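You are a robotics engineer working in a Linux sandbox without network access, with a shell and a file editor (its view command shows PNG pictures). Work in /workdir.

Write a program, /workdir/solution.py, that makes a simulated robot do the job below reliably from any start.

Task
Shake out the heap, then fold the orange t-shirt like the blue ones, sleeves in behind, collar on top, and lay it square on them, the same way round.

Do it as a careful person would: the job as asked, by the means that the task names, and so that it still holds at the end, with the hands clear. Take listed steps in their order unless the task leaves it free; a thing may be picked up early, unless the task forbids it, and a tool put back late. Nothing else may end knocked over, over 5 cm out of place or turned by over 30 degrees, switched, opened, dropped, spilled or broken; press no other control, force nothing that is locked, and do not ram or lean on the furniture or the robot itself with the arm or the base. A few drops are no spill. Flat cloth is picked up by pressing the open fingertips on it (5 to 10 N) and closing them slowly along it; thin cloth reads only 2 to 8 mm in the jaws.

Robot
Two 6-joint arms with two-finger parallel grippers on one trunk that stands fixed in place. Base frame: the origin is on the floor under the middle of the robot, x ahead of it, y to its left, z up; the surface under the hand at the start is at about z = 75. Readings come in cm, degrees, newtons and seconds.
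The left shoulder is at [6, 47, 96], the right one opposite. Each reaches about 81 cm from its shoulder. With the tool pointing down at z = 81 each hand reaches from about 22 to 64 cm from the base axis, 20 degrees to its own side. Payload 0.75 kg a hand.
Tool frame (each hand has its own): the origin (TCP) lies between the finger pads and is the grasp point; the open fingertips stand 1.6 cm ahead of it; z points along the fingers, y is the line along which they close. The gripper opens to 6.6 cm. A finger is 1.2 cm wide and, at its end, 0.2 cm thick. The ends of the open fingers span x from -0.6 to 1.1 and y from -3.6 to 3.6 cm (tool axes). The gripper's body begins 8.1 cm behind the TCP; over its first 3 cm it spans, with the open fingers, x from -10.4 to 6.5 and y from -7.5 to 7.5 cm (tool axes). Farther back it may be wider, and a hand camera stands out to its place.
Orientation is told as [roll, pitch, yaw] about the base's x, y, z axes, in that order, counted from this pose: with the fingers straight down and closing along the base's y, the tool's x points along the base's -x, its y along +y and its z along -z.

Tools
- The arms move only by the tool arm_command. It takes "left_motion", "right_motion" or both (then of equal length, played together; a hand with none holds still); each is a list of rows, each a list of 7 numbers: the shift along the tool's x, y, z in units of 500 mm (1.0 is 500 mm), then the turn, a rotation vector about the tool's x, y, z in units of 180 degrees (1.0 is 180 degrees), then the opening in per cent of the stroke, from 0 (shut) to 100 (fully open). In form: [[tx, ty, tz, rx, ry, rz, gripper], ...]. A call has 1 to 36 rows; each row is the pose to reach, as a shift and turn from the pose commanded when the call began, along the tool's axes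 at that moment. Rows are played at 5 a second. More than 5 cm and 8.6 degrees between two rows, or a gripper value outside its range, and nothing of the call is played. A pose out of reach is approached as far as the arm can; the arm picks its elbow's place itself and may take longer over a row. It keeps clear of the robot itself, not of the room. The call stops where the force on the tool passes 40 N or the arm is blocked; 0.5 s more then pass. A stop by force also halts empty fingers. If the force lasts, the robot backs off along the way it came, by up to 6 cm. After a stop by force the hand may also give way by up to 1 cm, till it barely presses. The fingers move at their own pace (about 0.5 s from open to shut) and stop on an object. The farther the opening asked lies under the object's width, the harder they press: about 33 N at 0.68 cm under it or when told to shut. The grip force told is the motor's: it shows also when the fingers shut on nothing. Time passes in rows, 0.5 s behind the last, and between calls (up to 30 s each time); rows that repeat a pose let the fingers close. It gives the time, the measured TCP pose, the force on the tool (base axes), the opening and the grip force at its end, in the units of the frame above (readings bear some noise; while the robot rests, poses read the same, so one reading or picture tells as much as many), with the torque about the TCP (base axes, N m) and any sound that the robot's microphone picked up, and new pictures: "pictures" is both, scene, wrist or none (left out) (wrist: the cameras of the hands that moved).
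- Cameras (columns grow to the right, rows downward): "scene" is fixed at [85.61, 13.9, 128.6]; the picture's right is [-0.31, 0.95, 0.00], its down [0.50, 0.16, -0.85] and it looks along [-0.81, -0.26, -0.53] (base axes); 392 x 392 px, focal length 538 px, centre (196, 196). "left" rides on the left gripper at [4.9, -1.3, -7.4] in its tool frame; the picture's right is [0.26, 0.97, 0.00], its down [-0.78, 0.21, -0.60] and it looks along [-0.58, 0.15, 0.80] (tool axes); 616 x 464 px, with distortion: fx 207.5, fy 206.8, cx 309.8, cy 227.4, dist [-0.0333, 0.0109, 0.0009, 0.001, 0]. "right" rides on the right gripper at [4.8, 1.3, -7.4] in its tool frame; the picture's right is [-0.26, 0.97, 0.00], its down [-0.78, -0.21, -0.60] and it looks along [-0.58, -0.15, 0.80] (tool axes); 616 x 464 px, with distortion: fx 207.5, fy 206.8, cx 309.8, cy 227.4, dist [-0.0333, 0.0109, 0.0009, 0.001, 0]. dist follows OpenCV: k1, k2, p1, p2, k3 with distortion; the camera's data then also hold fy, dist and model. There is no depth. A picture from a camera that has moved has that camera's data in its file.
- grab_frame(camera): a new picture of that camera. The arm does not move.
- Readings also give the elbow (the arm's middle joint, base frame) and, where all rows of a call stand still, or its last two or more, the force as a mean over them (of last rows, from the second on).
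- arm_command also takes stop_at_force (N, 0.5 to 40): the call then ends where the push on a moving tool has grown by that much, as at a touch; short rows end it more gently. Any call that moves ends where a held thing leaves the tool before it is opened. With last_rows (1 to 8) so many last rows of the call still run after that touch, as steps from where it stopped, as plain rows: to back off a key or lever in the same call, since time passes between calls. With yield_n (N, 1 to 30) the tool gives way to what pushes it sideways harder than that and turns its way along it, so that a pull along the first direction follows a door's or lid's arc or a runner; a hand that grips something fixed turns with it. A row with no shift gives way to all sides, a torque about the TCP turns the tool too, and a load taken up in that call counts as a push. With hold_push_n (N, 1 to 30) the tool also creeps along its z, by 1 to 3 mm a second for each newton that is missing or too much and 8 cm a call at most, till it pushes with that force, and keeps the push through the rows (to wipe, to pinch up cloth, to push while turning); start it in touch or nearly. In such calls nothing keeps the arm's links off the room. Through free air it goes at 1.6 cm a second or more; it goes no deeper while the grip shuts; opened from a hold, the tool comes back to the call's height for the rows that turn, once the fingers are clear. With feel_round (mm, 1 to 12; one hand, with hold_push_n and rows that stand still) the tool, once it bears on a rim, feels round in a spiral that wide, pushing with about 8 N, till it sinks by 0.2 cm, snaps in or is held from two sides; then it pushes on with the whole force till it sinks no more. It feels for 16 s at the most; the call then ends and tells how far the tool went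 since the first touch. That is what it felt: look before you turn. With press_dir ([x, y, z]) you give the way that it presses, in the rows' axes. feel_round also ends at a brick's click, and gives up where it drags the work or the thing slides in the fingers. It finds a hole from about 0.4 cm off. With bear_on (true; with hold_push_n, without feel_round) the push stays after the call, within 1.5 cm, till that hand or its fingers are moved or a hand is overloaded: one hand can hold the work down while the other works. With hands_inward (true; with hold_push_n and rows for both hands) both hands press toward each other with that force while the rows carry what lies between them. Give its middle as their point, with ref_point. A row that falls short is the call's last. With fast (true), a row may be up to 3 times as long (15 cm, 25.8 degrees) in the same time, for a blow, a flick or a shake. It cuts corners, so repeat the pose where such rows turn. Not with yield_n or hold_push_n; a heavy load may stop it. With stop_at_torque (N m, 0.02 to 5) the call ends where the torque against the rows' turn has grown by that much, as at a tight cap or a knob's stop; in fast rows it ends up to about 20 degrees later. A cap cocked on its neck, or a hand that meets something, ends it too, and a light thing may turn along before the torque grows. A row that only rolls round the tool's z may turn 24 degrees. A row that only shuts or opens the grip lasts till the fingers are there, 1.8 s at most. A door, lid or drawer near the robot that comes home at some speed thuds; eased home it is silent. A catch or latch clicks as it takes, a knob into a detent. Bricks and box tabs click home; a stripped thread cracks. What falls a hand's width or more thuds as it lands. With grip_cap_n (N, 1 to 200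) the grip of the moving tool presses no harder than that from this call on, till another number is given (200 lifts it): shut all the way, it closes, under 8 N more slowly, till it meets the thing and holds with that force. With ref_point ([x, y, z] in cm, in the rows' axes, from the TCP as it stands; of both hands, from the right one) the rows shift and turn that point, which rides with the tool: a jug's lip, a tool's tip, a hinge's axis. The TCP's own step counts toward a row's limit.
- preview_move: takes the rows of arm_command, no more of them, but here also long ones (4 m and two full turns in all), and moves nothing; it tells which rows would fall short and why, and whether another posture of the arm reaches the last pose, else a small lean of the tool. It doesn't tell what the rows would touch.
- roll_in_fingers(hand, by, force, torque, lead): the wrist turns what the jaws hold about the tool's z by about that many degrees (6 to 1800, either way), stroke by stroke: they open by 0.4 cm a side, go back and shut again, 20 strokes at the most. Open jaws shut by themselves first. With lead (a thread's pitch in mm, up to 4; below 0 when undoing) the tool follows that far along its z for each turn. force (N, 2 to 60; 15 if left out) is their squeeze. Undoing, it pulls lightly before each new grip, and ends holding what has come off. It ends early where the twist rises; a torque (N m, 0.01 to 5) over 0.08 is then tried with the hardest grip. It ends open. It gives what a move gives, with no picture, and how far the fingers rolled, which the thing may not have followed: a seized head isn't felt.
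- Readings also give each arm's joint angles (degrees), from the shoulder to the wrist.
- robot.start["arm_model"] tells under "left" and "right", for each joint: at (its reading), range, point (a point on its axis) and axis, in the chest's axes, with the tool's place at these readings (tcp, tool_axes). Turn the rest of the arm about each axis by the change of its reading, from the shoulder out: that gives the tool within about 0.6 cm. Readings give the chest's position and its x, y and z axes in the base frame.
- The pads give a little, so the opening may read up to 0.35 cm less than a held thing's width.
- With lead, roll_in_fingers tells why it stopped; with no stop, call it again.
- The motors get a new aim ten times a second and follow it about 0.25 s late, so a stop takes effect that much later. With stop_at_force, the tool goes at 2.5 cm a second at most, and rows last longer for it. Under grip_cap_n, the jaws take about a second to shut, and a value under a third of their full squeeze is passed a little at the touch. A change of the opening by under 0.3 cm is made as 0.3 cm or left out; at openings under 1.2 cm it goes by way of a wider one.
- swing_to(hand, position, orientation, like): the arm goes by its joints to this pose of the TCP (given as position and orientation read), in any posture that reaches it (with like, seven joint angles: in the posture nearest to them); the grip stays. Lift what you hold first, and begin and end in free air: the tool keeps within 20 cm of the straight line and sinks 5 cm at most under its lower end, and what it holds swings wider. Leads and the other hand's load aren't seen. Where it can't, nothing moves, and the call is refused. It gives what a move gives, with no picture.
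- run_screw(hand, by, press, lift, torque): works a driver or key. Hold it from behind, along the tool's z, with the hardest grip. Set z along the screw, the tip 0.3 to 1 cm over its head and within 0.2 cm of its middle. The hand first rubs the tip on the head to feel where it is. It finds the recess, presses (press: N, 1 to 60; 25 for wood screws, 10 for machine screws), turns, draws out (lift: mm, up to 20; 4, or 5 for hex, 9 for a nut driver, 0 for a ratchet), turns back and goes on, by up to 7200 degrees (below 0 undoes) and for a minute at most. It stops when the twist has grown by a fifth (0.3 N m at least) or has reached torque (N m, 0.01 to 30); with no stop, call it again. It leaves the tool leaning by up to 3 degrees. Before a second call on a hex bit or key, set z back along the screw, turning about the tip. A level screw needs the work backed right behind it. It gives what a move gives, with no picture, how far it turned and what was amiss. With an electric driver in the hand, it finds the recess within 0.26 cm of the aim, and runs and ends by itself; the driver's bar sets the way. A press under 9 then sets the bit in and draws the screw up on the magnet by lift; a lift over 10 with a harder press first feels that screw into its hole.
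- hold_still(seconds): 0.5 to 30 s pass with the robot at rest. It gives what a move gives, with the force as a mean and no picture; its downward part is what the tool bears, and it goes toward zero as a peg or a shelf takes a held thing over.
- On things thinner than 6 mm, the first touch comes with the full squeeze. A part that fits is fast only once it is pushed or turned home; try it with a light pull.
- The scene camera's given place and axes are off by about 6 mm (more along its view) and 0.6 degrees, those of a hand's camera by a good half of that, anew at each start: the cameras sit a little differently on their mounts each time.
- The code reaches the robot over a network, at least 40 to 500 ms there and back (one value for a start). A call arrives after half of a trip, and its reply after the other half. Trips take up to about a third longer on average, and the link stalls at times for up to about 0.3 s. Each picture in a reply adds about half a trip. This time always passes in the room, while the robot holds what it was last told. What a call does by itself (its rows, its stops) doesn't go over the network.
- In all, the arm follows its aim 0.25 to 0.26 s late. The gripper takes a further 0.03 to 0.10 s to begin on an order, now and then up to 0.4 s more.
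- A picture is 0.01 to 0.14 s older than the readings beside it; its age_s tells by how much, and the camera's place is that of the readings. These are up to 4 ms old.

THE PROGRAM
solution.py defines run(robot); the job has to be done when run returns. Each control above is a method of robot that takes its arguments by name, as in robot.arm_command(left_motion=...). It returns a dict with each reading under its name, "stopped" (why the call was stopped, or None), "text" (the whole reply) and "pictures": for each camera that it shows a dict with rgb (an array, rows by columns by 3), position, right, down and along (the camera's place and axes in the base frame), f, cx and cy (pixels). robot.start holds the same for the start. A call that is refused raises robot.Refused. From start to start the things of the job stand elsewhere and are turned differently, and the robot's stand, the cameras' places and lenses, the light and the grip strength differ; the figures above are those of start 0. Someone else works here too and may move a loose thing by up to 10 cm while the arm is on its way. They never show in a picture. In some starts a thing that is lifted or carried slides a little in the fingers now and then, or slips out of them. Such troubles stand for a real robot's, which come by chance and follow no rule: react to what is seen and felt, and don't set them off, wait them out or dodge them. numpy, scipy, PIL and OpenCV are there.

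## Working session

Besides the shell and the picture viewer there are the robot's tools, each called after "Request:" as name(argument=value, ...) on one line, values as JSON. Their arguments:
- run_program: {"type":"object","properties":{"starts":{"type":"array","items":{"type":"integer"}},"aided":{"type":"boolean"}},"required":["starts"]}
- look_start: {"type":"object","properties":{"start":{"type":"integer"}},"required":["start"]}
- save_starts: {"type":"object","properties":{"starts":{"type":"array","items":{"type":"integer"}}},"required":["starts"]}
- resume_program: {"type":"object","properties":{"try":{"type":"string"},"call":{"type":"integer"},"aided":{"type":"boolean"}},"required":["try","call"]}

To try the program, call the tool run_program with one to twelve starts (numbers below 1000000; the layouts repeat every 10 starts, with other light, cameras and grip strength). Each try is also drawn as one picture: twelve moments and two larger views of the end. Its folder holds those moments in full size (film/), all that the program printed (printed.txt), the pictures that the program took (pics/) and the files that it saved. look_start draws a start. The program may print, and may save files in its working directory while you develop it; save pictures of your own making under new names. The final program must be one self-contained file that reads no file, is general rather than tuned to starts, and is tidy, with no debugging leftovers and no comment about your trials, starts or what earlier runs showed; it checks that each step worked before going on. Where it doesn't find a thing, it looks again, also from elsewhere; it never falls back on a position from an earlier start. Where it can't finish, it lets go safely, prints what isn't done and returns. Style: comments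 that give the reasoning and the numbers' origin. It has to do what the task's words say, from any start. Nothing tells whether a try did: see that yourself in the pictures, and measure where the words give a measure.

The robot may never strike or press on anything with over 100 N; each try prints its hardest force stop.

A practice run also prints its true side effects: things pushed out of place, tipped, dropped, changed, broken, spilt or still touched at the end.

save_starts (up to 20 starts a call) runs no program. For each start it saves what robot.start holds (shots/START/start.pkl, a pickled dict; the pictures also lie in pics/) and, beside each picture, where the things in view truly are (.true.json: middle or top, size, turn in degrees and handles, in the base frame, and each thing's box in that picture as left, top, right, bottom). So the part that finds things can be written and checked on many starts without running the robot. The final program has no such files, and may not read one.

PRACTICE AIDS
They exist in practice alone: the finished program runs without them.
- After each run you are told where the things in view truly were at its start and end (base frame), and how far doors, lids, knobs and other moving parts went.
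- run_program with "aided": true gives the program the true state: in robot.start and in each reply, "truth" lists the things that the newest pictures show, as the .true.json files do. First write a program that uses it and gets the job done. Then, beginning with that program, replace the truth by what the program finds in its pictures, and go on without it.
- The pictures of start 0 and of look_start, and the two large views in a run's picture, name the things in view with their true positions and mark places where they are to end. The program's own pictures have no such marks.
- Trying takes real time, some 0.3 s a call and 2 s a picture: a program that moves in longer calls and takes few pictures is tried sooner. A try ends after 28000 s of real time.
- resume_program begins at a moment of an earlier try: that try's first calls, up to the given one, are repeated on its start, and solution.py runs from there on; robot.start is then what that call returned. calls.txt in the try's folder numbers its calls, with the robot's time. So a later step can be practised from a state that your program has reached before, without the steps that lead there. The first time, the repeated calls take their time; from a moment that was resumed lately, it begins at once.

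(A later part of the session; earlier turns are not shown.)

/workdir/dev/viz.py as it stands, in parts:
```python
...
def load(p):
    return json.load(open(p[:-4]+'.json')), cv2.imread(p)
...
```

```bash
cd /workdir; cat src/40_body.py src/45_hands.py
```

```text
# ---------------------------------------------------------------- moving

class Body:
    """Both arms. Moves are planned in true places and sent in the readings' terms."""

    def __init__(self, robot):
        self.robot, self.reply = robot, robot.start
        self.arms = {hand: Arm(self.reply["arm_model"][hand], self.reply["chest position"],
                               self.reply["chest axes"]) for hand in HANDS}
        self.opening = {hand: self.width(hand) for hand in HANDS}

    def width(self, hand):
        return self.reply[hand + "_gripper_width"]

    def angles(self, hand):
        return np.radians(self.reply[hand + "_joint angles"])[self.arms[hand].joints]

    def pose(self, hand):
        """Where the hand truly is, with the opening that it was last told."""
        arm, q = self.arms[hand], self.angles(hand)
        p, axes = arm.forward(q + arm.errors[:6])[:2]
        return Pose(p + arm.errors[12:], axes, self.opening[hand])

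    def rows(self, hand, way, counts, long_way):
        """Readings (place, axes, opening) along a way; None if a joint would pass its limit."""
        arm, q = self.arms[hand], self.angles(hand)
        result = []
        for leg, (a, b, count) in enumerate(zip(way, way[1:], counts)):
            for part in np.arange(1, count + 1) / count:
                pose = arm.eased(blend(a, b, part, long_way and leg == 0))
                q = arm.readings_for(pose, q)
                if q is None:
                    return None
                result.append((*arm.forward(q)[:2], pose.opening))
        return result

    def plan(self, ways, step, fast):
        """Rows of equal number for the hands, each within the limits of one row."""
        ways = {hand: [self.pose(hand), *way] for hand, way in ways.items()}
        degrees = 25.0 if fast else 8.4
        counts = np.full(len(next(iter(ways.values()))) - 1, 12)
        long_way = {hand: self.rows(hand, way, counts, False) is None for hand, way in ways.items()}
        for attempt in range(8):
            rows = {hand: self.rows(hand, way, counts, long_way[hand]) for hand, way in ways.items()}
            size = np.zeros(counts.sum())
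            for hand, poses in rows.items():
                if poses is None:
                    raise Trouble(f"the {hand} hand cannot reach {np.round(ways[hand][-1].tip)}")
                start = self.arms[hand].forward(self.angles(hand))
                for i, (a, b) in enumerate(zip([start, *poses], poses)):
                    size[i] = max(size[i], np.linalg.norm(b[0] - a[0]) / step,
                                  np.degrees(np.linalg.norm(rotvec(a[1].T @ b[1]))) / degrees)
            worst = np.maximum.reduceat(size, np.cumsum(counts) - counts)
            if attempt and worst.max() <= 1:
                return rows
            needed = np.clip(np.ceil(counts * worst), 1, 90).astype(int)
            counts = np.maximum(counts, needed) if attempt else needed
        raise Trouble("the way has a jump in it")

    def play(self, rows, **options):
        """Send rows that are given from the present pose; a call takes 36 at the most."""
        origin = {hand: self.arms[hand].forward(self.angles(hand)) for hand in rows}
        for first in range(0, len(next(iter(rows.values()))), 36):
            motions = {}
            for hand, poses in rows.items():
                p0, axes0 = origin[hand][:2]
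                batch = poses[first:first + 36]
                motions[hand + "_motion"] = [
                    np.r_[axes0.T @ (p - p0) / 50, rotvec(axes0.T @ axes) / np.pi,
                          np.clip(100 * opening / STROKE, 0, 100)].tolist()
                    for p, axes, opening in batch]
                origin[hand], self.opening[hand] = batch[-1], batch[-1][2]
            self.reply = self.robot.arm_command(**motions, pictures="none", **options)
            if self.reply["stopped"] or "out of reach" in self.reply["text"]:
                raise Trouble(f"a move was cut short ({self.reply['stopped'] or 'out of reach'})")

    def move(self, ways, step=4.8, rest=0, fast=False):
        """Take the hands through their poses together, step cm to a row of 0.2 s.

        Each move starts from the measured pose, so it also makes up for the
        sag and lag that the last one left.
        """
        rows = self.plan(ways, step, fast)
        self.play({hand: poses + poses[-1:] * rest for hand, poses in rows.items()},
                  **({"fast": True} if fast else {}))

    def grip(self, openings, **options):
        """Keep the hands where they are and run their fingers through these openings."""
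        self.play({hand: [(*self.arms[hand].forward(self.angles(hand))[:2], o) for o in steps]
                   for hand, steps in openings.items()}, **options)

    def view(self, hand):
        picture = self.robot.grab_frame(camera=hand)["pictures"][hand]
        return View(picture, self.arms[hand], self.angles(hand))


# ---------------------------------------------------------------- hands on cloth

STAND_X, STAND_Z = 17.8, 86.5   # the robot's stand ends at x = 17.3 and z = 83.3
EMPTY = 0.1      # shut on nothing the jaws read 0.0, on two layers 0.2


def yaw_of(axes):
    """The yaw of a tool attitude, whichever way it leans."""
    return azimuth(-(turn(swing(axes[:, 2], -UP)) @ axes)[:, 0])


@dataclass(frozen=True)
class Bite:
    """A pinch across an edge: one finger depth cm inside it, the other outside."""
    edge: np.ndarray
    inward: float
    depth: float = 2.2
    opening: float = 3.4


class Hands(Body):
    """Looking at cloth, and picking it up and putting it down."""

    room = None     # map of the distance from the nearest other thing or the table's edge

    @staticmethod
    def mirrored(hand, x, y, z, yaw, lean, toward):
        """A pose given for the right hand, or its mirror image for the left."""
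        m = -SIDE[hand]
        return Pose(np.array([x, m * y, z], float), attitude(m * yaw, lean, m * toward))

    def parked(self, hand):
        return self.mirrored(hand, 30, -36, 108, 30, 10, 30)

    def alone(self, ways):
        """These ways, and for a hand that has none, one that takes it aside."""
        legs = len(next(iter(ways.values())))
        return {hand: ways.get(hand, [self.parked(hand)] * legs) for hand in HANDS}

    def overlook(self, hand, xy, yaw, distance=35, least=12):
        """A pose that points at a place from above, leaning no more than reach needs."""
        arm = self.arms[hand]
        toward = azimuth(xy - arm.shoulder[:2])
        for lean in range(least, 80, 3):
            axes = attitude(yaw, lean, toward)
            pose = tip_pose(at(xy, 0) - distance * axes[:, 2], axes)
            if arm.reaches(pose):
                break
        return pose

    def views_from(self, poses):
        self.move({hand: [pose] for hand, pose in poses.items()}, rest=1)
        return [self.view(hand) for hand in poses]

    def survey(self, centre, size=1.0):
        """Four views round a place. The fingers leave each camera a strip 25 cm deep."""
        views, centre = [], np.clip(centre, (28, -24), (54, 24))
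        for spots in ({"left": ((10, 6), -15), "right": ((-10, -6), 15)},
                      {"left": ((0, 13), -105), "right": ((0, -13), 105)}):
            views += self.views_from({hand: self.overlook(hand, centre + size * np.array(shift), yaw)
                                      for hand, (shift, yaw) in spots.items()})
        return views

    def fits(self, hand, pose, partner=None):
        """Whether a hand can work at this pose, clear of table, stand and partner hand."""
        arm = self.arms[hand]
        if not (arm.reaches(pose) and arm.reaches(pose.moved(4 * UP))):
            return False
        fingers = pose.tip[:2] + np.outer([-0.5, 0.5], pose.opening * pose.axes[:2, 1])
        if pose.tip[2] < TABLE_Z + 1 and MAP.sample(self.room, fingers).min() < 0.5:
            return False
        if bulk(pose)[:, 2].min() < TABLE_Z + 3:
            return False
        if partner is not None:
            gap = partner - pose.tip[:2]
            if ((bulk(pose)[:, :2] - pose.tip[:2]) @ unit(gap)).max() > np.linalg.norm(gap) / 2 - 1.2:
                return False
        q = arm.posture(pose)
        if q is None:
            return False
        # The robot guards its stand by its own readings.
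        x, _, z = bulk(Pose(*arm.forward(q)[:2])).T
        return not ((x < STAND_X) & (z < STAND_Z)).any()

    def stance(self, hand, bite, partner=None, height=0.0, slack=45):
        """The open hand's pose for a bite, and the way that its outer finger closes.

        It leans only about the closing line, so that both fingertips touch.
        """
        ahead = azimuth(bite.edge - self.arms[hand].shoulder[:2] if partner is None
                        else partner - bite.edge)
        options = [(abs(off) + 0.5 * abs(lean) + 0.15 * abs(wrap(bite.inward + off + side - ahead)),
                    bite.inward + off, side, lean)
                   for off in range(-slack, slack + 1, 15) for side in (90, -90)
                   for lean in range(-25, 41, 5)]
        for _, inward, side, lean in sorted(options):
            middle = bite.edge + heading(inward) * (bite.depth - bite.opening / 2)
            pose = tip_pose(at(middle, height), attitude(inward + side, lean, inward + side), bite.opening)
            if self.fits(hand, pose, partner):
                return pose, heading(inward)
        raise OutOfReach(f"the {hand} hand cannot pinch at {np.round(bite.edge)}")

    def landing(self, hand, xy, yaw, partner):
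        """A pose just over a place with about this yaw, so that what is held isn't twisted."""
        options = [(abs(off) + 0.3 * abs(lean) + 8 * height, yaw + off, lean, height)
                   for off in range(-20, 21, 10) for lean in range(-25, 41, 5) for height in (3, 4, 5, 6)]
        for _, turned, lean, height in sorted(options):
            pose = tip_pose(at(xy, height), attitude(turned, lean, turned))
            if self.fits(hand, pose, partner):
                return pose
        raise OutOfReach(f"the {hand} hand cannot lay cloth at {np.round(xy)}")

    def pinch(self, stances, clearance=4.0, alone=False):
        """Press the open fingertips down, shut them along the cloth and lift it a little."""
        ways = {hand: [pose.moved((clearance + 5) * UP), pose.moved(clearance * UP)]
                for hand, (pose, _) in stances.items()}
        self.move(self.alone(ways) if alone else ways)
        self.move({hand: [pose.moved(UP)] for hand, (pose, _) in stances.items()}, step=2.5)
        # Told 6 N, the soft joints give 7 to 10.
        self.grip({hand: [pose.opening] * 4 for hand, (pose, _) in stances.items()}, hold_push_n=6)
        # The outer finger goes 70 % of the way, so that it gathers the very edge.
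        rows, held = {}, {}
        for hand, (pose, inward) in stances.items():
            p, axes = self.arms[hand].forward(self.angles(hand))[:2]
            shift = np.r_[0.2 * pose.opening * inward, 0]
            parts = np.minimum(np.arange(1, 8) / 6, 1)
            rows[hand] = [(p + part * shift, axes, (1 - part) * pose.opening) for part in parts]
            held[hand] = pose.moved(shift).opened(0.0)
        self.play(rows)
        self.move({hand: [pose.moved(3 * UP)] for hand, pose in held.items()})
        if not all(self.holds(hand) for hand in held):
            self.let_go({hand: -inward for hand, (_, inward) in stances.items()})
            raise Missed("a pinch caught no cloth")
        return held

    def holds(self, hand):
        return self.opening[hand] == 0 and self.width(hand) >= EMPTY

    def carry(self, ways, **options):
        self.move(ways, **options)
        if not all(self.holds(hand) for hand in ways):
            raise Trouble("the cloth has slipped out of the fingers")

    def shake(self, hands):
        """Two sharp dips of 8 cm, which let folds that cling fall open."""
        self.carry({hand: [self.pose(hand).moved(-8 * dip * UP) for dip in (1, 1, 0, 0) * 2]
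                    for hand in hands}, step=14, fast=True, rest=2)

    def turn_over(self, held, ends, apex):
        """Carry pinched edges over in an arc to their end poses.

        The arc is lower than a half circle, so the fold rolls and nothing is dragged.
        """
        ways = {hand: [] for hand in held}
        for part in np.arange(1, 7) / 6:
            along = (part + (1 - np.cos(np.pi * part)) / 2) / 2
            for hand, way in ways.items():
                pose = blend(held[hand].moved(2 * UP), ends[hand], along)
                way.append(pose.moved((apex - 2) * np.sin(np.pi * part) * UP))
        self.carry(ways, step=3, rest=1)

    def let_go(self, aways, opening=3.0):
        """Open, stroke the pinched edge down the way it should fall, and rise."""
        if not aways:
            return
        self.grip({hand: [opening] for hand in aways})
        self.move({hand: [self.pose(hand).moved(np.r_[away, rise]) for rise in (1.5, 8)]
                   for hand, away in aways.items()}, step=3)
```

```bash
cd /workdir; cat dev/hook.py; cat dev/y7.py; sed -n 1,60p dev/carry.py; cat dev/t16.py dev/fake.py dev/ed.py dev/last.sh dev/dbg.py
```

```text
# ======== development hooks (never part of the final file) ========
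import pickle, time, os, sys, traceback
np.set_printoptions(precision=1, suppress=True, linewidth=200)
class Spy:
    def __init__(s, robot):
        s.r = robot; s.Refused = robot.Refused; s.log = []; s.calls = []; s.tag = ''; s.truth = robot.start.get('truth')
        s.start = dict(robot.start); s.resumed = 'arm_model' not in robot.start; s.t0 = time.time()
        s.last = s.start; s.body = None; s.lines = []; s.dbg = []; s.base = 0; s.job = None
        if s.resumed:
            s.start['arm_model'] = pickle.load(open('/workdir/shots/0/start.pkl', 'rb'))['arm_model']
            s.start['chest position'] = [0, 0.01, 96.]; s.start['chest axes'] = np.eye(3).tolist()
    def say(s, *a): s.lines.append('#%d t%.0f ' % (s.base + len(s.calls), s.last['t']) + ' '.join(str(x) for x in a))
    def _keep(s, name, kw, r):
        slim = {k: v for k, v in r.items() if k not in ('pictures', 'truth', 'arm_model')}
        s.calls.append(dict(name=name, kw=kw, reply=slim, tag=s.tag))
        if 'left_position' in r: s.last = r
        if r.get('truth') is not None: s.truth = r['truth']
        for cam, p in (r.get('pictures') or {}).items():
            p = dict(p); p['rgb'] = cv2.imencode('.jpg', p['rgb'], [cv2.IMWRITE_JPEG_QUALITY, 97, cv2.IMWRITE_JPEG_SAMPLING_FACTOR, cv2.IMWRITE_JPEG_SAMPLING_FACTOR_444])[1]
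            s.log.append(dict(tag=s.tag, cam=cam, pic=p, truth=r.get('truth'), call=s.base + len(s.calls), read={k: v for k, v in s.last.items() if k not in ('pictures', 'truth', 'arm_model')}))
        ex = [l for l in r['text'].split('\n') if l.strip() and not l.startswith(('left_', 'right_', 't:', 'chest', 'left joints allow', 'right joints allow'))]
        if ex and name != 'grab_frame': s.say('TEXT', str(ex)[:300])
        return r
    def __getattr__(s, name):
        f = getattr(s.r, name)
        if time.time() - s.t0 > CAP: raise TimeoutError('cap')
        return lambda **kw: s._keep(name, kw, f(**kw))
    def shirt(s):
        for t in s.truth or []:
            if 'orange' in t.get('name', ''): return t
    def note(s, tag, hands=HANDS):
        b = s.body; L = s.last
        s.say(tag, *['| %s tip %s F %s w %.2f' % (h[0], b.pose(h).tip, np.array(L[h + '_force']), b.width(h)) for h in hands])
    def scene(s, tag):
        s.tag = tag; im = s.grab_frame(camera='scene')['pictures']['scene']['rgb']
        s.dbg.append(dict(tag='scene ' + tag, call=s.base + len(s.calls), im=im[..., ::-1].copy()))
    def shot(s, hand, tag):
        s.tag = tag; im = s.body.view(hand).rgb
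        s.dbg.append(dict(tag=hand + ' ' + tag, call=s.base + len(s.calls), im=im[:300, 130:490, ::-1].copy()))
    def mark(s, **k):
        for d in s.dbg[::-1]:
            if 'views' in d: d.setdefault('marks', []).append(k); return
    def save(s):
        pickle.dump(s.log, open('log.pkl', 'wb')); pickle.dump(s.calls, open('calls.pkl', 'wb')); pickle.dump(s.dbg, open('dbg.pkl', 'wb'))
        pickle.dump({h: a.errors for h, a in s.body.arms.items()}, open('cal.pkl', 'wb'))
        pickle.dump({k: v for k, v in vars(s.job).items() if isinstance(v, (np.ndarray, int, float, bool))} | ({'pile_': (s.job.pile.frame.origin, s.job.pile.frame.angle, s.job.pile.size, s.job.pile.top, s.job.pile.star)} if isinstance(s.job.pile, Packet) else {}), open('job.pkl', 'wb'))
        open('log.txt', 'w').write('\n'.join(s.lines) + '\n')
        print('real %.0f s, robot %.0f s, %d calls, %d pictures' % (time.time() - s.t0, s.last['t'], len(s.calls), len(s.log)))
def wrap_method(cls, name, before=None, after=None):
    f = getattr(cls, name)
    def g(self, *a, **k):
        if before: before(self, *a, **k)
        try: r = f(self, *a, **k)
        except Trouble as e:
            if not getattr(e, 'told', 0): e.told = 1; SPY.say('TROUBLE in', name, e)
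            raise
        if after: after(self, r, *a, **k)
        return r
    setattr(cls, name, g)
def instrument(s):
    wrap_method(Body, 'view', after=lambda b, v, h: setattr(v, 'index', len(s.log) - 1))
    def sight(self, r, views, height=0.5):
        s.dbg.append(dict(tag=s.tag, call=s.base + len(s.calls), views=[v.index for v in views], height=height, truth=s.shirt()))
    wrap_method(Sight, '__init__', after=sight)
    def lay(self, r, sight):
        s.mark(poly=self.frame.place(SHIRT), text='s%.0f o%.2f m%.1f%s' % (self.score(self.frame), self.overlap, np.abs(self.off).max(), ' UP' * int(self.face_up)))
        s.say('lay at', self.frame.origin, 'angle %.0f score %.0f overlap %.2f worst %.1f up %d sh %d hem %d' % (self.frame.angle, self.score(self.frame), self.overlap, np.abs(self.off).max(), self.face_up, self.shows_shoulders, self.shows_hem), 'open', (s.shirt() or {}).get('lies_open'))
    wrap_method(Lay, '__init__', after=lay)
    def pinch(self, stances, **k):
        for h, (p, d) in stances.items():
            s.mark(line=[p.tip[:2] - d * p.opening / 2, p.tip[:2] + d * p.opening / 2])
            s.say('pinch', h, p.tip, 'yaw %.0f lean %.0f' % (yaw_of(p.axes), np.degrees(np.arccos(-p.axes[2, 2]))))
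    wrap_method(Hands, 'pinch', before=pinch, after=lambda self, r, st, **k: s.note('pinched', st))
    wrap_method(Hands, 'landing', after=lambda self, p, h, *a: s.say('landing', h, p.tip, 'yaw %.0f lean %.0f' % (yaw_of(p.axes), np.degrees(np.arccos(-p.axes[2, 2])))))
    wrap_method(Hands, 'let_go', before=lambda self, aw, *a, **k: s.note('let go', aw))
    for n in [n for n in vars(Job) if not n.startswith('_') and callable(getattr(Job, n)) and n not in QUIET]:
        def before(self, *a, n=n, **k): s.tag = n; s.say('>', n)
        wrap_method(Job, n, before=before)
    wrap_method(Job, 'trail', after=lambda self, r, *a: s.say('trail length %.1f' % r[1], s.shirt() and s.shirt()['own_corners']))
    wrap_method(Job, 'fold_half', before=lambda self, f, m: profile(s, f, m))
    wrap_method(Job, 'choose_bench', after=lambda self, r, *a: s.say('bench', self.bench))
QUIET = ('aloft', 'look', 'pile_hand', 'note_free', 'floor', 'pile_views', 'hang')
RESUME = None; CAP = 2000
def run(robot):
    global SPY
    s = SPY = Spy(robot); job = s.job = Job(s); b = s.body = job.hands
    instrument(s)
    import builtins
    globals()['print'] = lambda *a: (s.say('PRINT', *a), builtins.print(*a) if 'real' in str(a[0]) or 'FAILED' in str(a[0]) else None)
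    if RESUME:
        d, s.base = RESUME
        for h, e in pickle.load(open('/workdir/runs/%s/cal.pkl' % d, 'rb')).items(): b.arms[h].errors = e
        vars(job).update(pickle.load(open('/workdir/runs/%s/job.pkl' % d, 'rb')))
        if job.free is not None: job.note_free(job.free)
        if hasattr(job, 'pile_'):
            p = job.pile = Packet.__new__(Packet); o, a, p.size, p.top, p.star = job.pile_; p.frame = Frame(o, a)
        for h in HANDS:
            if b.width(h) < 1.0: b.opening[h] = 0.0
    try: experiment(s, job)
    except Exception as e:
        s.say('FAILED', traceback.format_exc()[-700:] if not isinstance(e, Trouble) else e); print('FAILED', repr(e)[:100])
    finally: s.save()
def profile(s, frame, mask):
    P = frame.local(MAP.xy[mask]); out = []
    for u in (-4, -9, -14, -19, -24, -29, -32):
        q = P[np.abs(P[:, 0] - u) < 0.3, 1]
        out.append('%.1f/%.1f' % (q.max(), q.min()) if len(q) else '-')
    s.say('profile', *out, 'u %.1f..%.1f' % (P[:, 0].min(), P[:, 0].max()))
    s.mark(poly=frame.place([(0, 8.1), (0, -8.1), (-33.5, -8.1), (-33.5, 8.1)]))
def packet_note(self, r, views, colour, heights):
    s = SPY
    del s.dbg[len(s.dbg) - len(heights) - 1:-1]
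    s.dbg[-1]['colour'] = colour; s.dbg[-1]['tag'] = 'packet ' + colour
    s.mark(poly=self.frame.place(self.size / 2 * [[1, 1], [1, -1], [-1, -1], [-1, 1]]), text='%.1fx%.1f top %.1f' % (*self.size, self.top))
    s.say('packet', colour, self.frame.origin, 'angle %.0f' % wrap(self.frame.angle), 'size', self.size, 'top', self.top, 'star', self.star, 'fill %.2f' % (area(self.mask) / self.size.prod()))
wrap_method(Packet, '__init__', after=packet_note)
_pi = Packet.__init__
def _pinit(self, views, colour, heights):
    n = len(SPY.dbg)
    try: _pi(self, views, colour, heights)
    except Trouble: del SPY.dbg[n + 1:]; raise
Packet.__init__ = _pinit
def experiment(s,job):
    job.do(); judge(s,job,job.pile); s.say(blue(s)); side(s,job,'side',job.pile.frame.origin)
def watch(s,job,target,tag,move=True):
    h=job.hands
    if move:
        tip=at((target[0]+2,max(target[1]+30,-14)),20); d=np.array(target)-tip; d[2]+=4
        lean=np.degrees(np.arccos(-unit(d)[2])); h.move({'left':[tip_pose(tip,attitude(azimuth(d)+180,lean,azimuth(d)))]})
    s.tag=tag; im=h.view('left').rgb
    s.dbg.append(dict(tag=tag,call=s.base+len(s.calls),im=im[:200,200:430,::-1][::-1,::-1].copy()))
def side(s,job,tag,pile):
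    h=job.hands; tip=at(pile+[0,30],16); h.move({'left':[tip_pose(tip,attitude(-90,72,-90))]})
    s.tag=tag; im=h.view('left').rgb
    s.dbg.append(dict(tag=tag,call=s.base+len(s.calls),im=im[:200,200:430,::-1].copy()))
def prepare(s,job,centre):
    pile=Packet(job.pile_views(),'blue',np.arange(3,4.6,0.5)); job.pile=pile.frame.origin; s.dbg.pop()
    P=Packet(job.hands.survey(centre,0.5),'orange',np.arange(1,4,0.5)); return P,pile
def judge(s,job,pile):
    V=job.pile_views(pile.frame.origin); Q=Packet(V,'orange',np.arange(5,9,0.5)); s.mark(poly=pile.frame.place(pile.size/2*[[1,1],[1,-1],[-1,-1],[-1,1]]))
    s.say('edges',(Q.bounds(pile.frame)-np.outer([-.5,.5],pile.size)).ravel(),'fill %.2f'%(area(Q.mask)/Q.size.prod()),'top_z',s.shirt()['top_z'])
def hang_lay(s,job,P,pile,uv,rel,depth,opening,length,short,jiggle=0,lean=0):
    hands,hand,F=job.hands,'right',P.frame
    p=F.place(P.size/2*uv); d=heading(F.angle+rel)
    held=hands.pinch({hand:hands.stance(hand,Bite(p,F.angle+rel,depth,opening),slack=0)},clearance=5,alone=True)[hand]
    high=pile.top+length+5
    hands.carry({hand:[tip_pose(at(p+a*d,z),held.axes) for a,z in ((5,10),(0.6*length,high))]},step=3); s.scene('hang')
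    yaw=yaw_of(held.axes)+pile.frame.angle-F.angle; d=heading(pile.frame.angle+rel); q=pile.frame.place(pile.size/2*uv)+short*d
    over=lambda a,z,l=0:tip_pose(at(q+a*d,z),attitude(yaw,l,azimuth(d)))
    hands.carry({hand:[over(length,high)]},step=3,rest=3)
    hands.carry({hand:[over(k*length,pile.top+2+z*(length-2),l*lean) for k,z,l in ((1,1,0),(.7,.75,.5))]},step=2.5); side(s,job,'half down',job.pile)
    hands.carry({hand:[over(k*length,pile.top+2.5+z*(length-2),l*lean) for k,z,l in ((.22,.3,1),(0,0,1))]},step=2.5,rest=1); side(s,job,'down',job.pile)
    if jiggle:
        c=hands.pose(hand); hands.carry({hand:[c.moved(np.r_[k*jiggle*d,0]) for k in (1,-1,1,-1,0)]},step=4.8)
    hands.let_go({hand:-0.5*d},4.5); side(s,job,'free',job.pile)
def top(s,job,tag,xy):
    h=job.hands; h.move({'left':[h.overlook('left',np.array(xy,float),-105,30)]}); s.tag=tag; im=h.view('left').rgb
    s.dbg.append(dict(tag=tag,call=s.base+len(s.calls),im=im[:260,160:460,::-1].copy()))
def tow_path(P,pile,uv,rel,inset,straight,ell=16,k=12):
    """rel: direction from the pinch into the packet, in its own axes"""
    F=P.frame; a0=F.angle+rel+180; a1=pile.frame.angle+rel+180
    p0=F.place(P.size/2*uv)-inset*heading(a0); p1=pile.frame.place(pile.size/2*uv)-inset*heading(a1)
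    q0=p0-ell*heading(a0); q3=p1-(ell+straight)*heading(a1)
    q1=q0+k*heading(a0); q2=q3-k*heading(a1)
    t=np.linspace(0,1,15)[:,None]
    Q=(1-t)**3*q0+3*t*(1-t)**2*q1+3*t*t*(1-t)*q2+t**3*q3
    D=unit((1-t)**2*(q1-q0)+2*t*(1-t)*(q2-q1)+t*t*(q3-q2))
    ang=np.degrees(np.unwrap(np.arctan2(D[:,1],D[:,0]))); ang+=a0-ang[0]
    pts=list(zip(Q+ell*D,ang))
    pts+=[(p1-d*heading(a1),ang[-1]) for d in np.linspace(straight,0,6)[1:]]
    return pts
def tow(s,job,P,pile,uv,rel,depth,opening,inset,straight=12,low=3.5,over=4,k=12,edge=0,brel=0):
    hands,hand,F=job.hands,'right',P.frame
    p=F.place(P.size/2*uv+edge)
    held=hands.pinch({hand:hands.stance(hand,Bite(p,F.angle+brel,depth,opening),slack=15)},clearance=5,alone=True)[hand]
    pts=tow_path(P,pile,uv,rel,inset,straight,k=k); y0=yaw_of(held.axes)-pts[0][1]; way=[]
    for xy,a in pts:
        gap=np.linalg.norm(np.maximum(np.abs(pile.frame.local(xy))-pile.size/2,0))
        z=np.interp(gap,[3,10],[4+over,low]); way.append(tip_pose(at(xy,z),attitude(y0+a)))
    s.say('path',[tuple(np.round(w.tip).astype(int).tolist()) for w in way[::2]])
    way[-1]=way[-1].moved((2.5-over)*UP)
    hands.carry({hand:way[1:8]},step=3); s.scene('turning')
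    hands.carry({hand:way[8:13]},step=3); side(s,job,'before',job.pile+[8,22])
    hands.carry({hand:way[13:17]},step=2.5); side(s,job,'climb',job.pile+[3,8])
"""whole job on the kinematic stand-in with ideal pictures, for every layout's bench"""
exec(open('/workdir/dev/common.py').read()); exec(open('/workdir/dev/carry.py').read())
from fake import Fake
from types import SimpleNamespace as N
piles=[(42,-44.5,-102),(42.7,-41.8,-88),(42,-32,-89),(32,-46,-82),(38,-47,-85),(31,-44,-94),(42,-32,-86),(38,-41,-79),(42,-33,-83),(32,-52,-81)]
for k in eval(sys.argv[1]):
    f='/workdir/dev/free%d.pkl'%k
    if not os.path.exists(f):
        S=Sight(views_of('035_start2%d'%k,lambda L:L[:12]),1.0); shirt=S.piece('orange'); spill=np.uint8((S.votes["orange"]>0)&(MAP.distance(shirt)<6))
        pickle.dump(S.bare|(cv2.dilate(spill|shirt,disc(1))>0),open(f,'wb'))
    fk=Fake(globals(),k); j=Job(fk); j.free=pickle.load(open(f,'rb')); j.note_free(j.free); j.choose_bench(); j.pile=mk(piles[k][:2],piles[k][2]+90,(16.7,16)); out=[]
    def lean(p): return '%.0f/%.0f'%(yaw_of(p.axes),np.degrees(np.arccos(-p.axes[2,2])))
    h=j.hands; P=h.pinch; LG=h.let_go
    h.pinch=lambda st,**kw:(out.append('P '+' '.join(x[0]+lean(p) for x,(p,_) in st.items())),P(st,**kw))[1]
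    h.let_go=lambda aw,*a:(out.append('L '+' '.join(x[0]+lean(h.pose(x))+' z%.0f'%(h.pose(x).tip[2]-75) for x in aw)),LG(aw,*a))[1]
    for off in eval(sys.argv[2]):
      F=Frame(j.bench+[LENGTH/2,0]+off[:2],off[2]); out.clear()
      lay=N(frame=F,mask=MAP.draw(F.place(SHIRT)),edge_at=lambda uv,o:F.place(uv))
      masks=[MAP.draw(F.place([(0,7),(0,-7),(-17,-7.4),(-33.5,-12),(-33.5,12),(-17,7.4)])),MAP.draw(F.place([(0,7.3),(0,-7.3),(-33.8,-7.3),(-33.8,7.3)]))]; it=iter(masks)
      j.look=lambda *a:N(piece=lambda c:next(it))
      for name,fn in (('hang',lambda:j.hang_and_lay(lay,*SHOULDERS)),('sides',lambda:j.fold_sides(lay)),('half',lambda:j.fold_half(F,masks[1])),('turn',lambda:j.pick_to_turn(lay)),('tow',lambda:j.tow_onto_pile(mk(F.place((-26.5,0)),F.angle+180,(17,16))))):
        try: fn()
        except Trouble as e: out.append('!!%s %s'%(name,e))
      print(k,j.bench,off,' | '.join(o for o in out if len(sys.argv)>3 or '!!' in o))
"""Kinematic stand-in for the robot, to catch planning bugs: python dev/fake.py [start]"""
import sys,pickle,runpy,numpy as np,os
from scipy.spatial.transform import Rotation as Rot
class Fake:
    class Refused(Exception): pass
    def __init__(s,G,n):
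        s.start=pickle.load(open('/workdir/shots/%d/start.pkl'%n,'rb')); s.G=G; s.t=0
        import json,glob
        s.truth=json.load(open(glob.glob('/workdir/shots/%d/pics/*scene*.true.json'%n)[0]))['things']
        s.arm={h:G['Arm'](s.start['arm_model'][h],[0,0,96.],np.eye(3)) for h in ('left','right')}
        s.q={h:a.rest.copy() for h,a in s.arm.items()}; s.w={h:6.6 for h in s.arm}
    def reply(s):
        r=dict(stopped=None,text='',t=s.t,pictures={})
        for h,a in s.arm.items():
            q=np.zeros(7); q[a.joints]=np.degrees(s.q[h]); r[h+'_joint angles']=q.tolist(); r[h+'_gripper_width']=max(s.w[h],0.3); r[h+'_force']=[0,0,0]; r[h+'_position']=a.forward(s.q[h])[0].tolist()
        return r
    def arm_command(s,**k):
        for h,a in s.arm.items():
            if h+'_motion' not in k: continue
            rows=np.array(k[h+'_motion']); assert len(rows)<=36
            p0,R0=a.forward(s.q[h])[:2]; p,R=p0,R0; m=3 if k.get('fast') else 1
            for r in rows:
                p2=p0+R0@r[:3]*50; R2=R0@Rot.from_rotvec(r[3:6]*np.pi).as_matrix()
                assert np.linalg.norm(p2-p)<=5*m and np.degrees(Rot.from_matrix(R.T@R2).magnitude())<=8.6*m,(h,r)
                p,R=p2,R2; s.q[h]=a.inverse(p,R,s.q[h]); assert s.q[h] is not None; s.w[h]=r[6]*.066
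        s.t+=0.2*len(rows)+0.5
        return s.reply()
    def grab_frame(s,camera): return dict(text='',pictures={camera:s.start['pictures'][camera]},truth=s.truth)
if __name__=='__main__':
    os.makedirs('/tmp/fake',exist_ok=True); os.chdir('/tmp/fake')
    G={'__name__':'sol'}; exec(compile(open('/workdir/solution.py').read(),'/workdir/solution.py','exec'),G)
    G['calibrate']=lambda *a:(999,0.5)
    G['run'](Fake(G,int(sys.argv[1]) if len(sys.argv)>1 else 4))
class Ed:
    def __init__(s,f): s.f='/workdir/'+f; s.t=open(s.f).read()
    def sub(s,a,b):
        assert s.t.count(a)==1,(s.f,a,s.t.count(a)); s.t=s.t.replace(a,b); s.save(); return s
    def between(s,a,b,new):
        i=s.t.index(a); j=s.t.index(b,i) if b else len(s.t); s.t=s.t[:i]+new+s.t[j:]; s.save(); return s
    def save(s): open(s.f,'w').write(s.t)
#!/bin/bash
# last.sh selector cols scale window : log and picture of the newest run
cd /workdir; rm -f pics/a.png; d=$(ls -d runs/* | tail -1); echo $d; grep -v "> \|pinch [lr]" $d/log.txt | sed 's/F \[[^]]*\] //g' | cut -c1-170; python dev/dbg.py $(basename $d) "$@"
# dbg.py runprefix "selector(list of entries)" cols px/cm [window]  -> pics/a.png ; one group of pictures for each start
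exec(open('/workdir/dev/common.py').read())
def render(d,e,log,arms,s,win):
    if 'im' in e:
        H=int(win[0]*2*s); return cv2.resize(e['im'],(int(H*e['im'].shape[1]/e['im'].shape[0]),H),interpolation=cv2.INTER_AREA)[:,:int(win[1]*2*s)]
    V=[]
    for i in e['views']:
        l=log[i]; pic=dict(l['pic']); pic['rgb']=cv2.imdecode(pic['rgb'],1); a=arms[l['cam']]
        V.append(View(pic,a,np.radians(l['read'][l['cam']+'_joint angles'])[a.joints]))
    S=Sight(V,e['height']); m=S.piece(e.get('colour','orange'))
    c=(MAP.xy[m].min(0)+MAP.xy[m].max(0))/2 if m.any() else np.array([42.,-5])
    g=Grid((c[0]-win[0],c[0]+win[0]),(c[1]-win[1],c[1]+win[1]),s); o=mosaic(V[-1:] if ONE else V,g,e['height']); ticks(o,g); outline_on(o,g,m)
    t=e['truth']; row=28
    if t and 'own_corners' in t:
        for k,p in enumerate(t['own_corners']): dot_on(o,g,p,r=2,text=str(k))
        dot_on(o,g,t['neck'],(255,0,255),2)
    for k in e.get('marks',[]):
        if 'poly' in k: poly_on(o,g,k['poly'],(255,255,0))
        if 'line' in k: poly_on(o,g,k['line'],(255,255,255),False); [dot_on(o,g,p,(255,255,255),2) for p in k['line']]
        if 'text' in k: cv2.putText(o,k['text'],(3,row),0,0.42,(255,255,255),1); row+=13
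    return o
ONE=os.environ.get('ONE')
ims=[];lab=[]; s=float(sys.argv[4]); win=eval(sys.argv[5]) if len(sys.argv)>5 else (22,25)
for pre in sys.argv[1].split(','):
  for d in sorted(glob.glob('/workdir/runs/%s*'%pre),key=lambda d:(d.split('_start')[0],int(d.split('start')[-1]))):
    if not os.path.exists(d+'/dbg.pkl'): continue
    D=pickle.load(open(d+'/dbg.pkl','rb')); log=pickle.load(open(d+'/log.pkl','rb')); arms=new_arms()
    for h,e in pickle.load(open(d+'/cal.pkl','rb')).items(): arms[h].errors=e
    T=lambda *tags:[e for e in D if any(t in e['tag'] for t in tags)]
    for e in eval(sys.argv[2]):
        ims.append(render(d,e,log,arms,s,win)); lab.append('%s #%d %s'%(d.split('start')[-1],e['call'],e['tag']))
cv2.imwrite('/workdir/pics/a.png',sheet(ims,int(sys.argv[3]),labels=lab)); print(len(ims))
```

```bash
cd /workdir; cp -r src src_v2; time python dev/t16.py "[1,4,8,9]" "[(0,0,0),(1.2,-1,4),(-1.2,1,-4)]" v; cat dev/common.py | head -40
```

```text
1 [42.  0.] (0, 0, 0) P l-90/10 r90/10 | L l-90/10 z2 r90/10 z2 | P l-0/0 | L l0/17 z2 | P r-0/0 | L r-0/17 z2 | P l-0/0 | L l0/0 z2 | P r-0/0 | L r-0/0 z2 | P l-90/40 r90/40 | L l-90/30 z3 r90/30 z3 | P r90/15 | P r105/15 | L r-73/0 z6
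1 [42.  0.] (1.2, -1, 4) P l-86/15 r94/15 | L l-90/10 z2 r90/10 z2 | P l4/0 | L l4/23 z2 | P r4/0 | L r4/16 z2 | P l4/0 | L l4/0 z2 | P r4/0 | L r4/0 z2 | P l-71/35 r79/35 | L l-81/30 z3 r79/35 z3 | P r34/5 | P r109/10 | L r-73/0 z6
1 [42.  0.] (-1.2, 1, -4) P l-94/5 r86/5 | L l-90/10 z2 r90/10 z2 | P l-4/0 | L l-4/11 z2 | P r-4/0 | L r-4/19 z2 | P l-4/0 | L l-4/0 z2 | P r-4/0 | L r-4/0 z2 | P l-94/35 r86/35 | L l-94/30 z3 r86/30 z5 | !!turn the right hand cannot pinch at [25. 16.] | P r101/20 | L r-73/0 z6
4 [40.5 -3. ] (0, 0, 0) P l-90/15 r90/5 | L l-90/10 z2 r90/10 z2 | P l-0/0 | L l0/21 z2 | P r-0/0 | L r-0/9 z2 | P l-0/0 | L l0/0 z2 | P r-0/0 | L r-0/0 z2 | P l-90/40 r90/35 | L l-100/35 z3 r100/35 z3 | !!turn the right hand cannot pinch at [24.  9.] | P r105/0 | L r-70/0 z6
4 [40.5 -3. ] (1.2, -1, 4) P l-86/15 r94/5 | L l-90/10 z2 r90/10 z2 | P l4/0 | L l4/27 z2 | P r4/0 | L r4/7 z2 | P l4/0 | L l4/0 z2 | P r4/0 | L r4/0 z2 | !!half the left hand cannot pinch at [58.  2.] | P r34/5 | P r109/0 | L r-70/0 z6
4 [40.5 -3. ] (-1.2, 1, -4) P l-94/10 r86/5 | L l-90/10 z2 r90/10 z2 | P l-4/0 | L l-4/15 z2 | P r-4/0 | L r-4/10 z2 | P l-4/0 | L l-4/0 z2 | P r-4/10 | L r-4/10 z2 | P l-94/35 r86/35 | L l-104/35 z3 r86/30 z5 | !!turn the right hand cannot pinch at [23. 13.] | P r101/5 | L r-70/0 z6
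8 [44.5  0. ] (0, 0, 0) P l-90/20 r90/20 | L l-90/10 z1 r90/10 z1 | P l-0/0 | L l0/22 z2 | P r-0/0 | L r-0/22 z2 | P l-0/0 | L l0/0 z2 | P r-0/0 | L r-0/0 z2 | P l-75/35 r75/35 | L l-75/35 z3 r75/35 z3 | P r45/15 | P r105/20 | L r-68/0 z6
8 [44.5  0. ] (1.2, -1, 4) P l-86/25 r94/35 | L l-90/10 z1 r90/10 z1 | P l4/0 | L l4/28 z2 | P r4/0 | L r4/21 z2 | P l4/0 | L l4/0 z2 | P r4/0 | L r4/0 z2 | P l-56/35 r64/35 | L l-56/35 z3 r64/35 z3 | P r49/5 | P r109/15 | L r-68/0 z6
8 [44.5  0. ] (-1.2, 1, -4) P l-94/20 r86/15 | L l-90/10 z1 r90/10 z1 | P l-4/0 | L l-4/16 z2 | P r-4/0 | L r-4/23 z2 | P l-4/0 | L l-4/0 z2 | P r-4/0 | L r-4/0 z2 | P l-79/35 r71/35 | L l-79/35 z3 r81/30 z3 | P r72/20 | P r101/25 | L r-68/0 z6
9 [ 38. -11.] (0, 0, 0) P l-90/25 r90/5 | L l-90/15 z2 r90/10 z2 | P l-0/0 | L l0/36 z2 | P r-0/0 | L r-0/0 z2 | P r-0/10 | L r-0/10 z2 | P r-0/10 | L r-0/10 z2 | !!half the left hand cannot lay cloth at [22. -6.] | P r30/25 | P r105/0 | L r-66/0 z6
9 [ 38. -11.] (1.2, -1, 4) P l-86/30 r94/5 | L l-90/15 z2 r90/10 z2 | P r19/30 | L r19/30 z2 | P r4/0 | L r4/0 z2 | P r4/10 | L r4/10 z2 | P r4/0 | L r4/0 z2 | !!half the left hand cannot pinch at [56. -6.] | P r34/25 | P r109/0 | L r-66/0 z6
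9 [ 38. -11.] (-1.2, 1, -4) P l-94/25 r86/5 | L l-90/15 z2 r90/10 z2 | P l-4/0 | L l-4/29 z2 | P r-4/0 | L r-4/0 z2 | P l-4/10 | L l-4/10 z2 | P r-4/20 | L r-4/20 z2 | P l-79/40 r86/35 | L l-99/30 z5 r96/35 z6 | P r-154/20 | P r101/0 | L r-66/0 z6
import glob,pickle,sys,time,os
sys.path.insert(0,'/workdir/dev')
for _f in sorted(glob.glob('/workdir/src/*.py')): exec(compile(open(_f).read(),_f,'exec'))
from viz import sheet, grid as gridlines
np.set_printoptions(precision=2,suppress=True,linewidth=200)
ST0=pickle.load(open('/workdir/shots/0/start.pkl','rb'))
def new_arms(): return {h:Arm(ST0['arm_model'][h],np.array([0,0,96.]),np.eye(3)) for h in HANDS}
def rundir(r):
    if r=='-': return sorted(glob.glob('/workdir/runs/*'))[-1]
    return sorted(glob.glob('/workdir/runs/%s*'%r))[0]
def load_views(run,cal=None):
    d=rundir(run); log=pickle.load(open(d+'/log.pkl','rb')); arms=new_arms()
    for h,e in pickle.load(open(cal or d+'/cal.pkl','rb')).items(): arms[h].errors=e
    V=[]
    for l in log:
        v=None
        if l['pic']['rgb'].ndim<3: l['pic']['rgb']=cv2.imdecode(l['pic']['rgb'],1)
        if l['cam']!='scene':
            a=arms[l['cam']]; v=View(l['pic'],a,np.radians(l['read'][l['cam']+'_joint angles'])[a.joints]); v.tag=l['tag']; v.cam=l['cam']; v.truth=l['truth']
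        V.append(v)
    return V,log
def topview(v,xr,yr,s=12,z=0.4,truth=True):
    g=Grid(xr,yr,s); o=np.uint8(np.clip(v.from_above([v.rgb],z,g)[0],0,255))[...,::-1].copy()
    for x in range(int(np.ceil(xr[0]/5))*5,int(xr[1])+1,5):
        for y in range(int(np.ceil(yr[0]/5))*5,int(yr[1])+1,5):
            c,r=np.int32(g.pixel(np.array([x,y],float))); cv2.drawMarker(o,(int(c),int(r)),(255,255,255),cv2.MARKER_CROSS,7 if (x%10 or y%10) else 13)
            if y%10==0 and x==int(xr[1])//5*5-5: cv2.putText(o,str(y),(int(c)+2,int(r)-4),0,0.45,(0,255,255),1)
            if x%10==0 and y==int(yr[1])//5*5-5: cv2.putText(o,str(x),(int(c)-24,int(r)-2),0,0.45,(0,255,255),1)
    for t in (v.truth or []) if truth else []:
        if 'orange' in t['name'] and 'own_corners' in t:
            for p in t['own_corners']+[t['neck']]: cv2.circle(o,tuple(int(k) for k in g.pixel(np.array(p[:2]))),3,(255,0,0),-1)
    return o
def mosaic(views,g=MAP,z=0.5):
    """top view from the least slanted view that sees each cell"""
    best=np.full(g.shape,1e9); out=np.zeros(g.shape+(3,),np.uint8)
    for v in views:
        im,ok=v.from_above([v.rgb,v.clear],z,g); sl=np.where((ok>.99)&(im.max(-1)>30),v.slant(g),1e9)
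        m=sl<best; out[m]=np.uint8(np.clip(im[m],0,255))[:,::-1]; best[m]=sl[m]
    return out
def outline_on(o,g,mask,col=(0,255,0)):
real	0m38.143s
user	0m38.055s
sys	0m0.097s
```

```bash
cd /workdir; grep -h "packet orange\|edges\|profile" runs/035_start2*/log.txt | cut -c1-150; cat runs/035_start21/printed.txt | tail -5; python - <<'E'
import json,glob
t=json.load(open(glob.glob('/workdir/shots/9/pics/*scene*.true.json')[0]))
for x in t['things']: print({k:v for k,v in x.items() if k!='box'})
E
```

```text
#135 t235 profile 7.4/-6.2 7.5/-7.1 7.7/-6.9 7.6/-7.2 7.4/-7.2 6.8/-7.2 6.7/-7.1 u -34.2..0.2
#149 t262 packet orange [31.4 -1.1] angle -179 size [18.8 16.1] top 2.0 star [-3.3 -0.8] fill 0.94
#170 t313 packet orange [ 43.4 -43.8] angle -21 size [17.6 16.4] top 6.5 star [-3.9 -1. ] fill 0.85
#170 t313 edges [-0.3  0.3  1.   0.6] fill 0.85 top_z 83.2
#126 t222 profile 7.0/-7.2 7.1/-7.5 7.1/-7.2 7.0/-6.8 6.6/-7.3 5.9/-7.3 5.3/-7.1 u -33.4..0.2
#140 t246 packet orange [33.  -1.2] angle -179 size [16.1 15. ] top 3.0 star [-4.2 -0.5] fill 0.93
#161 t294 packet orange [ 41.8 -40.4] angle 3 size [16.1 14.7] top 7.0 star [-4.6 -0.6] fill 0.93
#161 t294 edges [-0.6  1.5 -1.1  0.4] fill 0.93 top_z 83.2
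#135 t222 profile 7.0/-6.7 7.4/-7.5 7.2/-7.3 7.3/-7.4 7.5/-7.6 7.2/-7.3 6.8/-7.1 u -34.4..0.3
#149 t248 packet orange [31.8 -3.3] angle -174 size [17.2 15.9] top 3.0 star [-4.2 -0.1] fill 0.89
#170 t294 packet orange [ 41.7 -32.1] angle -7 size [16.6 15.7] top 6.5 star [-4.5 -0.1] fill 0.89
#170 t294 edges [-1.6  0.3 -1.2 -0. ] fill 0.89 top_z 83.6
#118 t203 profile 5.6/-8.4 6.3/-7.9 6.8/-7.4 7.1/-7.3 7.0/-7.4 6.9/-7.3 6.9/-7.1 u -34.3..0.1
#132 t225 packet orange [30.3 -7.3] angle -178 size [16.7 15.9] top 2.5 star [-4.4 -0.4] fill 0.89
#126 t214 profile 5.2/-7.2 5.8/-7.6 6.4/-7.6 6.8/-7.2 7.4/-7.0 7.0/-6.6 6.4/-6.1 u -33.6..0.2
#140 t237 packet orange [30.5 -9.2] angle -174 size [16.4 15.3] top 3.0 star [-4.  -0.6] fill 0.90
#161 t285 packet orange [ 29.4 -44.9] angle -13 size [16.7 15.8] top 5.5 star [-4.4 -0.9] fill 0.91
#161 t285 edges [-0.7 -0.1 -0.2 -0.1] fill 0.91 top_z 82.8
#126 t228 profile 7.0/-7.2 7.4/-6.8 7.6/-6.3 7.4/-6.7 7.5/-7.1 6.9/-6.8 6.3/-6.5 u -33.4..0.4
#140 t257 packet orange [31.2 -3.7] angle -169 size [17.6 17.3] top 3.0 star [-4.2 -1.2] fill 0.82
#309 t570 profile 7.0/-8.6 7.6/-7.9 8.2/-6.1 8.6/-7.3 8.5/-6.9 7.7/-6.5 6.9/-0.1 u -32.5..0.4
#323 t594 packet orange [34.4 -1.8] angle -170 size [14.1 17.6] top 3.0 star [-3.3 -0.3] fill 0.86
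#344 t645 packet orange [ 38.8 -28.7] angle 10 size [15.7 18.7] top 7.0 star [-4.5 -0.9] fill 0.79
#344 t645 edges [-1.4  1.4 -2.7  5. ] fill 0.79 top_z 83.5
#126 t208 profile 5.9/-6.1 6.4/-7.2 7.0/-7.4 7.2/-7.6 7.7/-7.5 7.7/-6.5 7.3/-6.3 u -34.1..0.1
#285 t477 profile 7.2/-7.6 7.2/-7.9 7.1/-7.9 7.1/-8.1 7.1/-7.9 6.4/-7.4 5.9/-6.9 u -33.8..0.3
#299 t499 packet orange [32.6 -8.1] angle -178 size [16.3 16.2] top 2.5 star [-4.3  0.2] fill 0.91
#320 t545 packet orange [ 37.2 -42. ] angle 5 size [16.9 17.3] top 6.0 star [-4.3  0. ] fill 0.91
#320 t545 edges [-0.7 -0.8 -0.5  0.3] fill 0.91 top_z 82.9
real 1080 s, robot 298 s, 163 calls, 48 pictures
{'name': 'orange t-shirt', 'centre': [36.6, -18.4, 77.1], 'corners': [[40.4, -11.2, 77.7], [32.9, -8.6, 76.0], [28.1, -26.2, 76.4], [45.8, -27.5, 75.4]], 'top_z': 81.2, 'own_corners': [[29.4, -25.4, 75.2], [34.6, -24.7, 77.1], [44.7, -27.7, 75.3], [34.2, -8.8, 75.1]], 'lies_open': 0.27, 'neck': [44.7, -22.6, 75.8]}
{'name': 'folded blue t-shirt', 'centre': [32.3, -52.3, 78.0], 'size': [16.3, 17.8, 2.0], 'yaw': -81.0, 'tilt': 0, 'foot_top_z': [77.0, 79.0]}
{'name': 'folded blue t-shirt', 'centre': [32.3, -52.7, 76.0], 'size': [16.3, 17.8, 2.0], 'yaw': -84.0, 'tilt': 0, 'foot_top_z': [74.8, 77.2]}
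{'name': 'test button', 'centre': [55.0, 2.0, 77.0], 'moves': 'slides', 'axis': [0.0, 0.0, -1.0], 'now': -0.0, 'shut_open': [0.0, 0.3]}
{'name': 'screwdriver', 'centre': [49.2, 16.3, 75.8], 'size': [13.4, 1.9, 1.6], 'yaw': -70.0, 'tilt': 0, 'foot_top_z': [75.0, 76.6]}
{'name': 'battery tester', 'centre': [59.0, 2.0, 76.5], 'size': [7.4, 10.5, 3.1], 'yaw': -90.0, 'tilt': 0, 'foot_top_z': [75.0, 78.1]}
```

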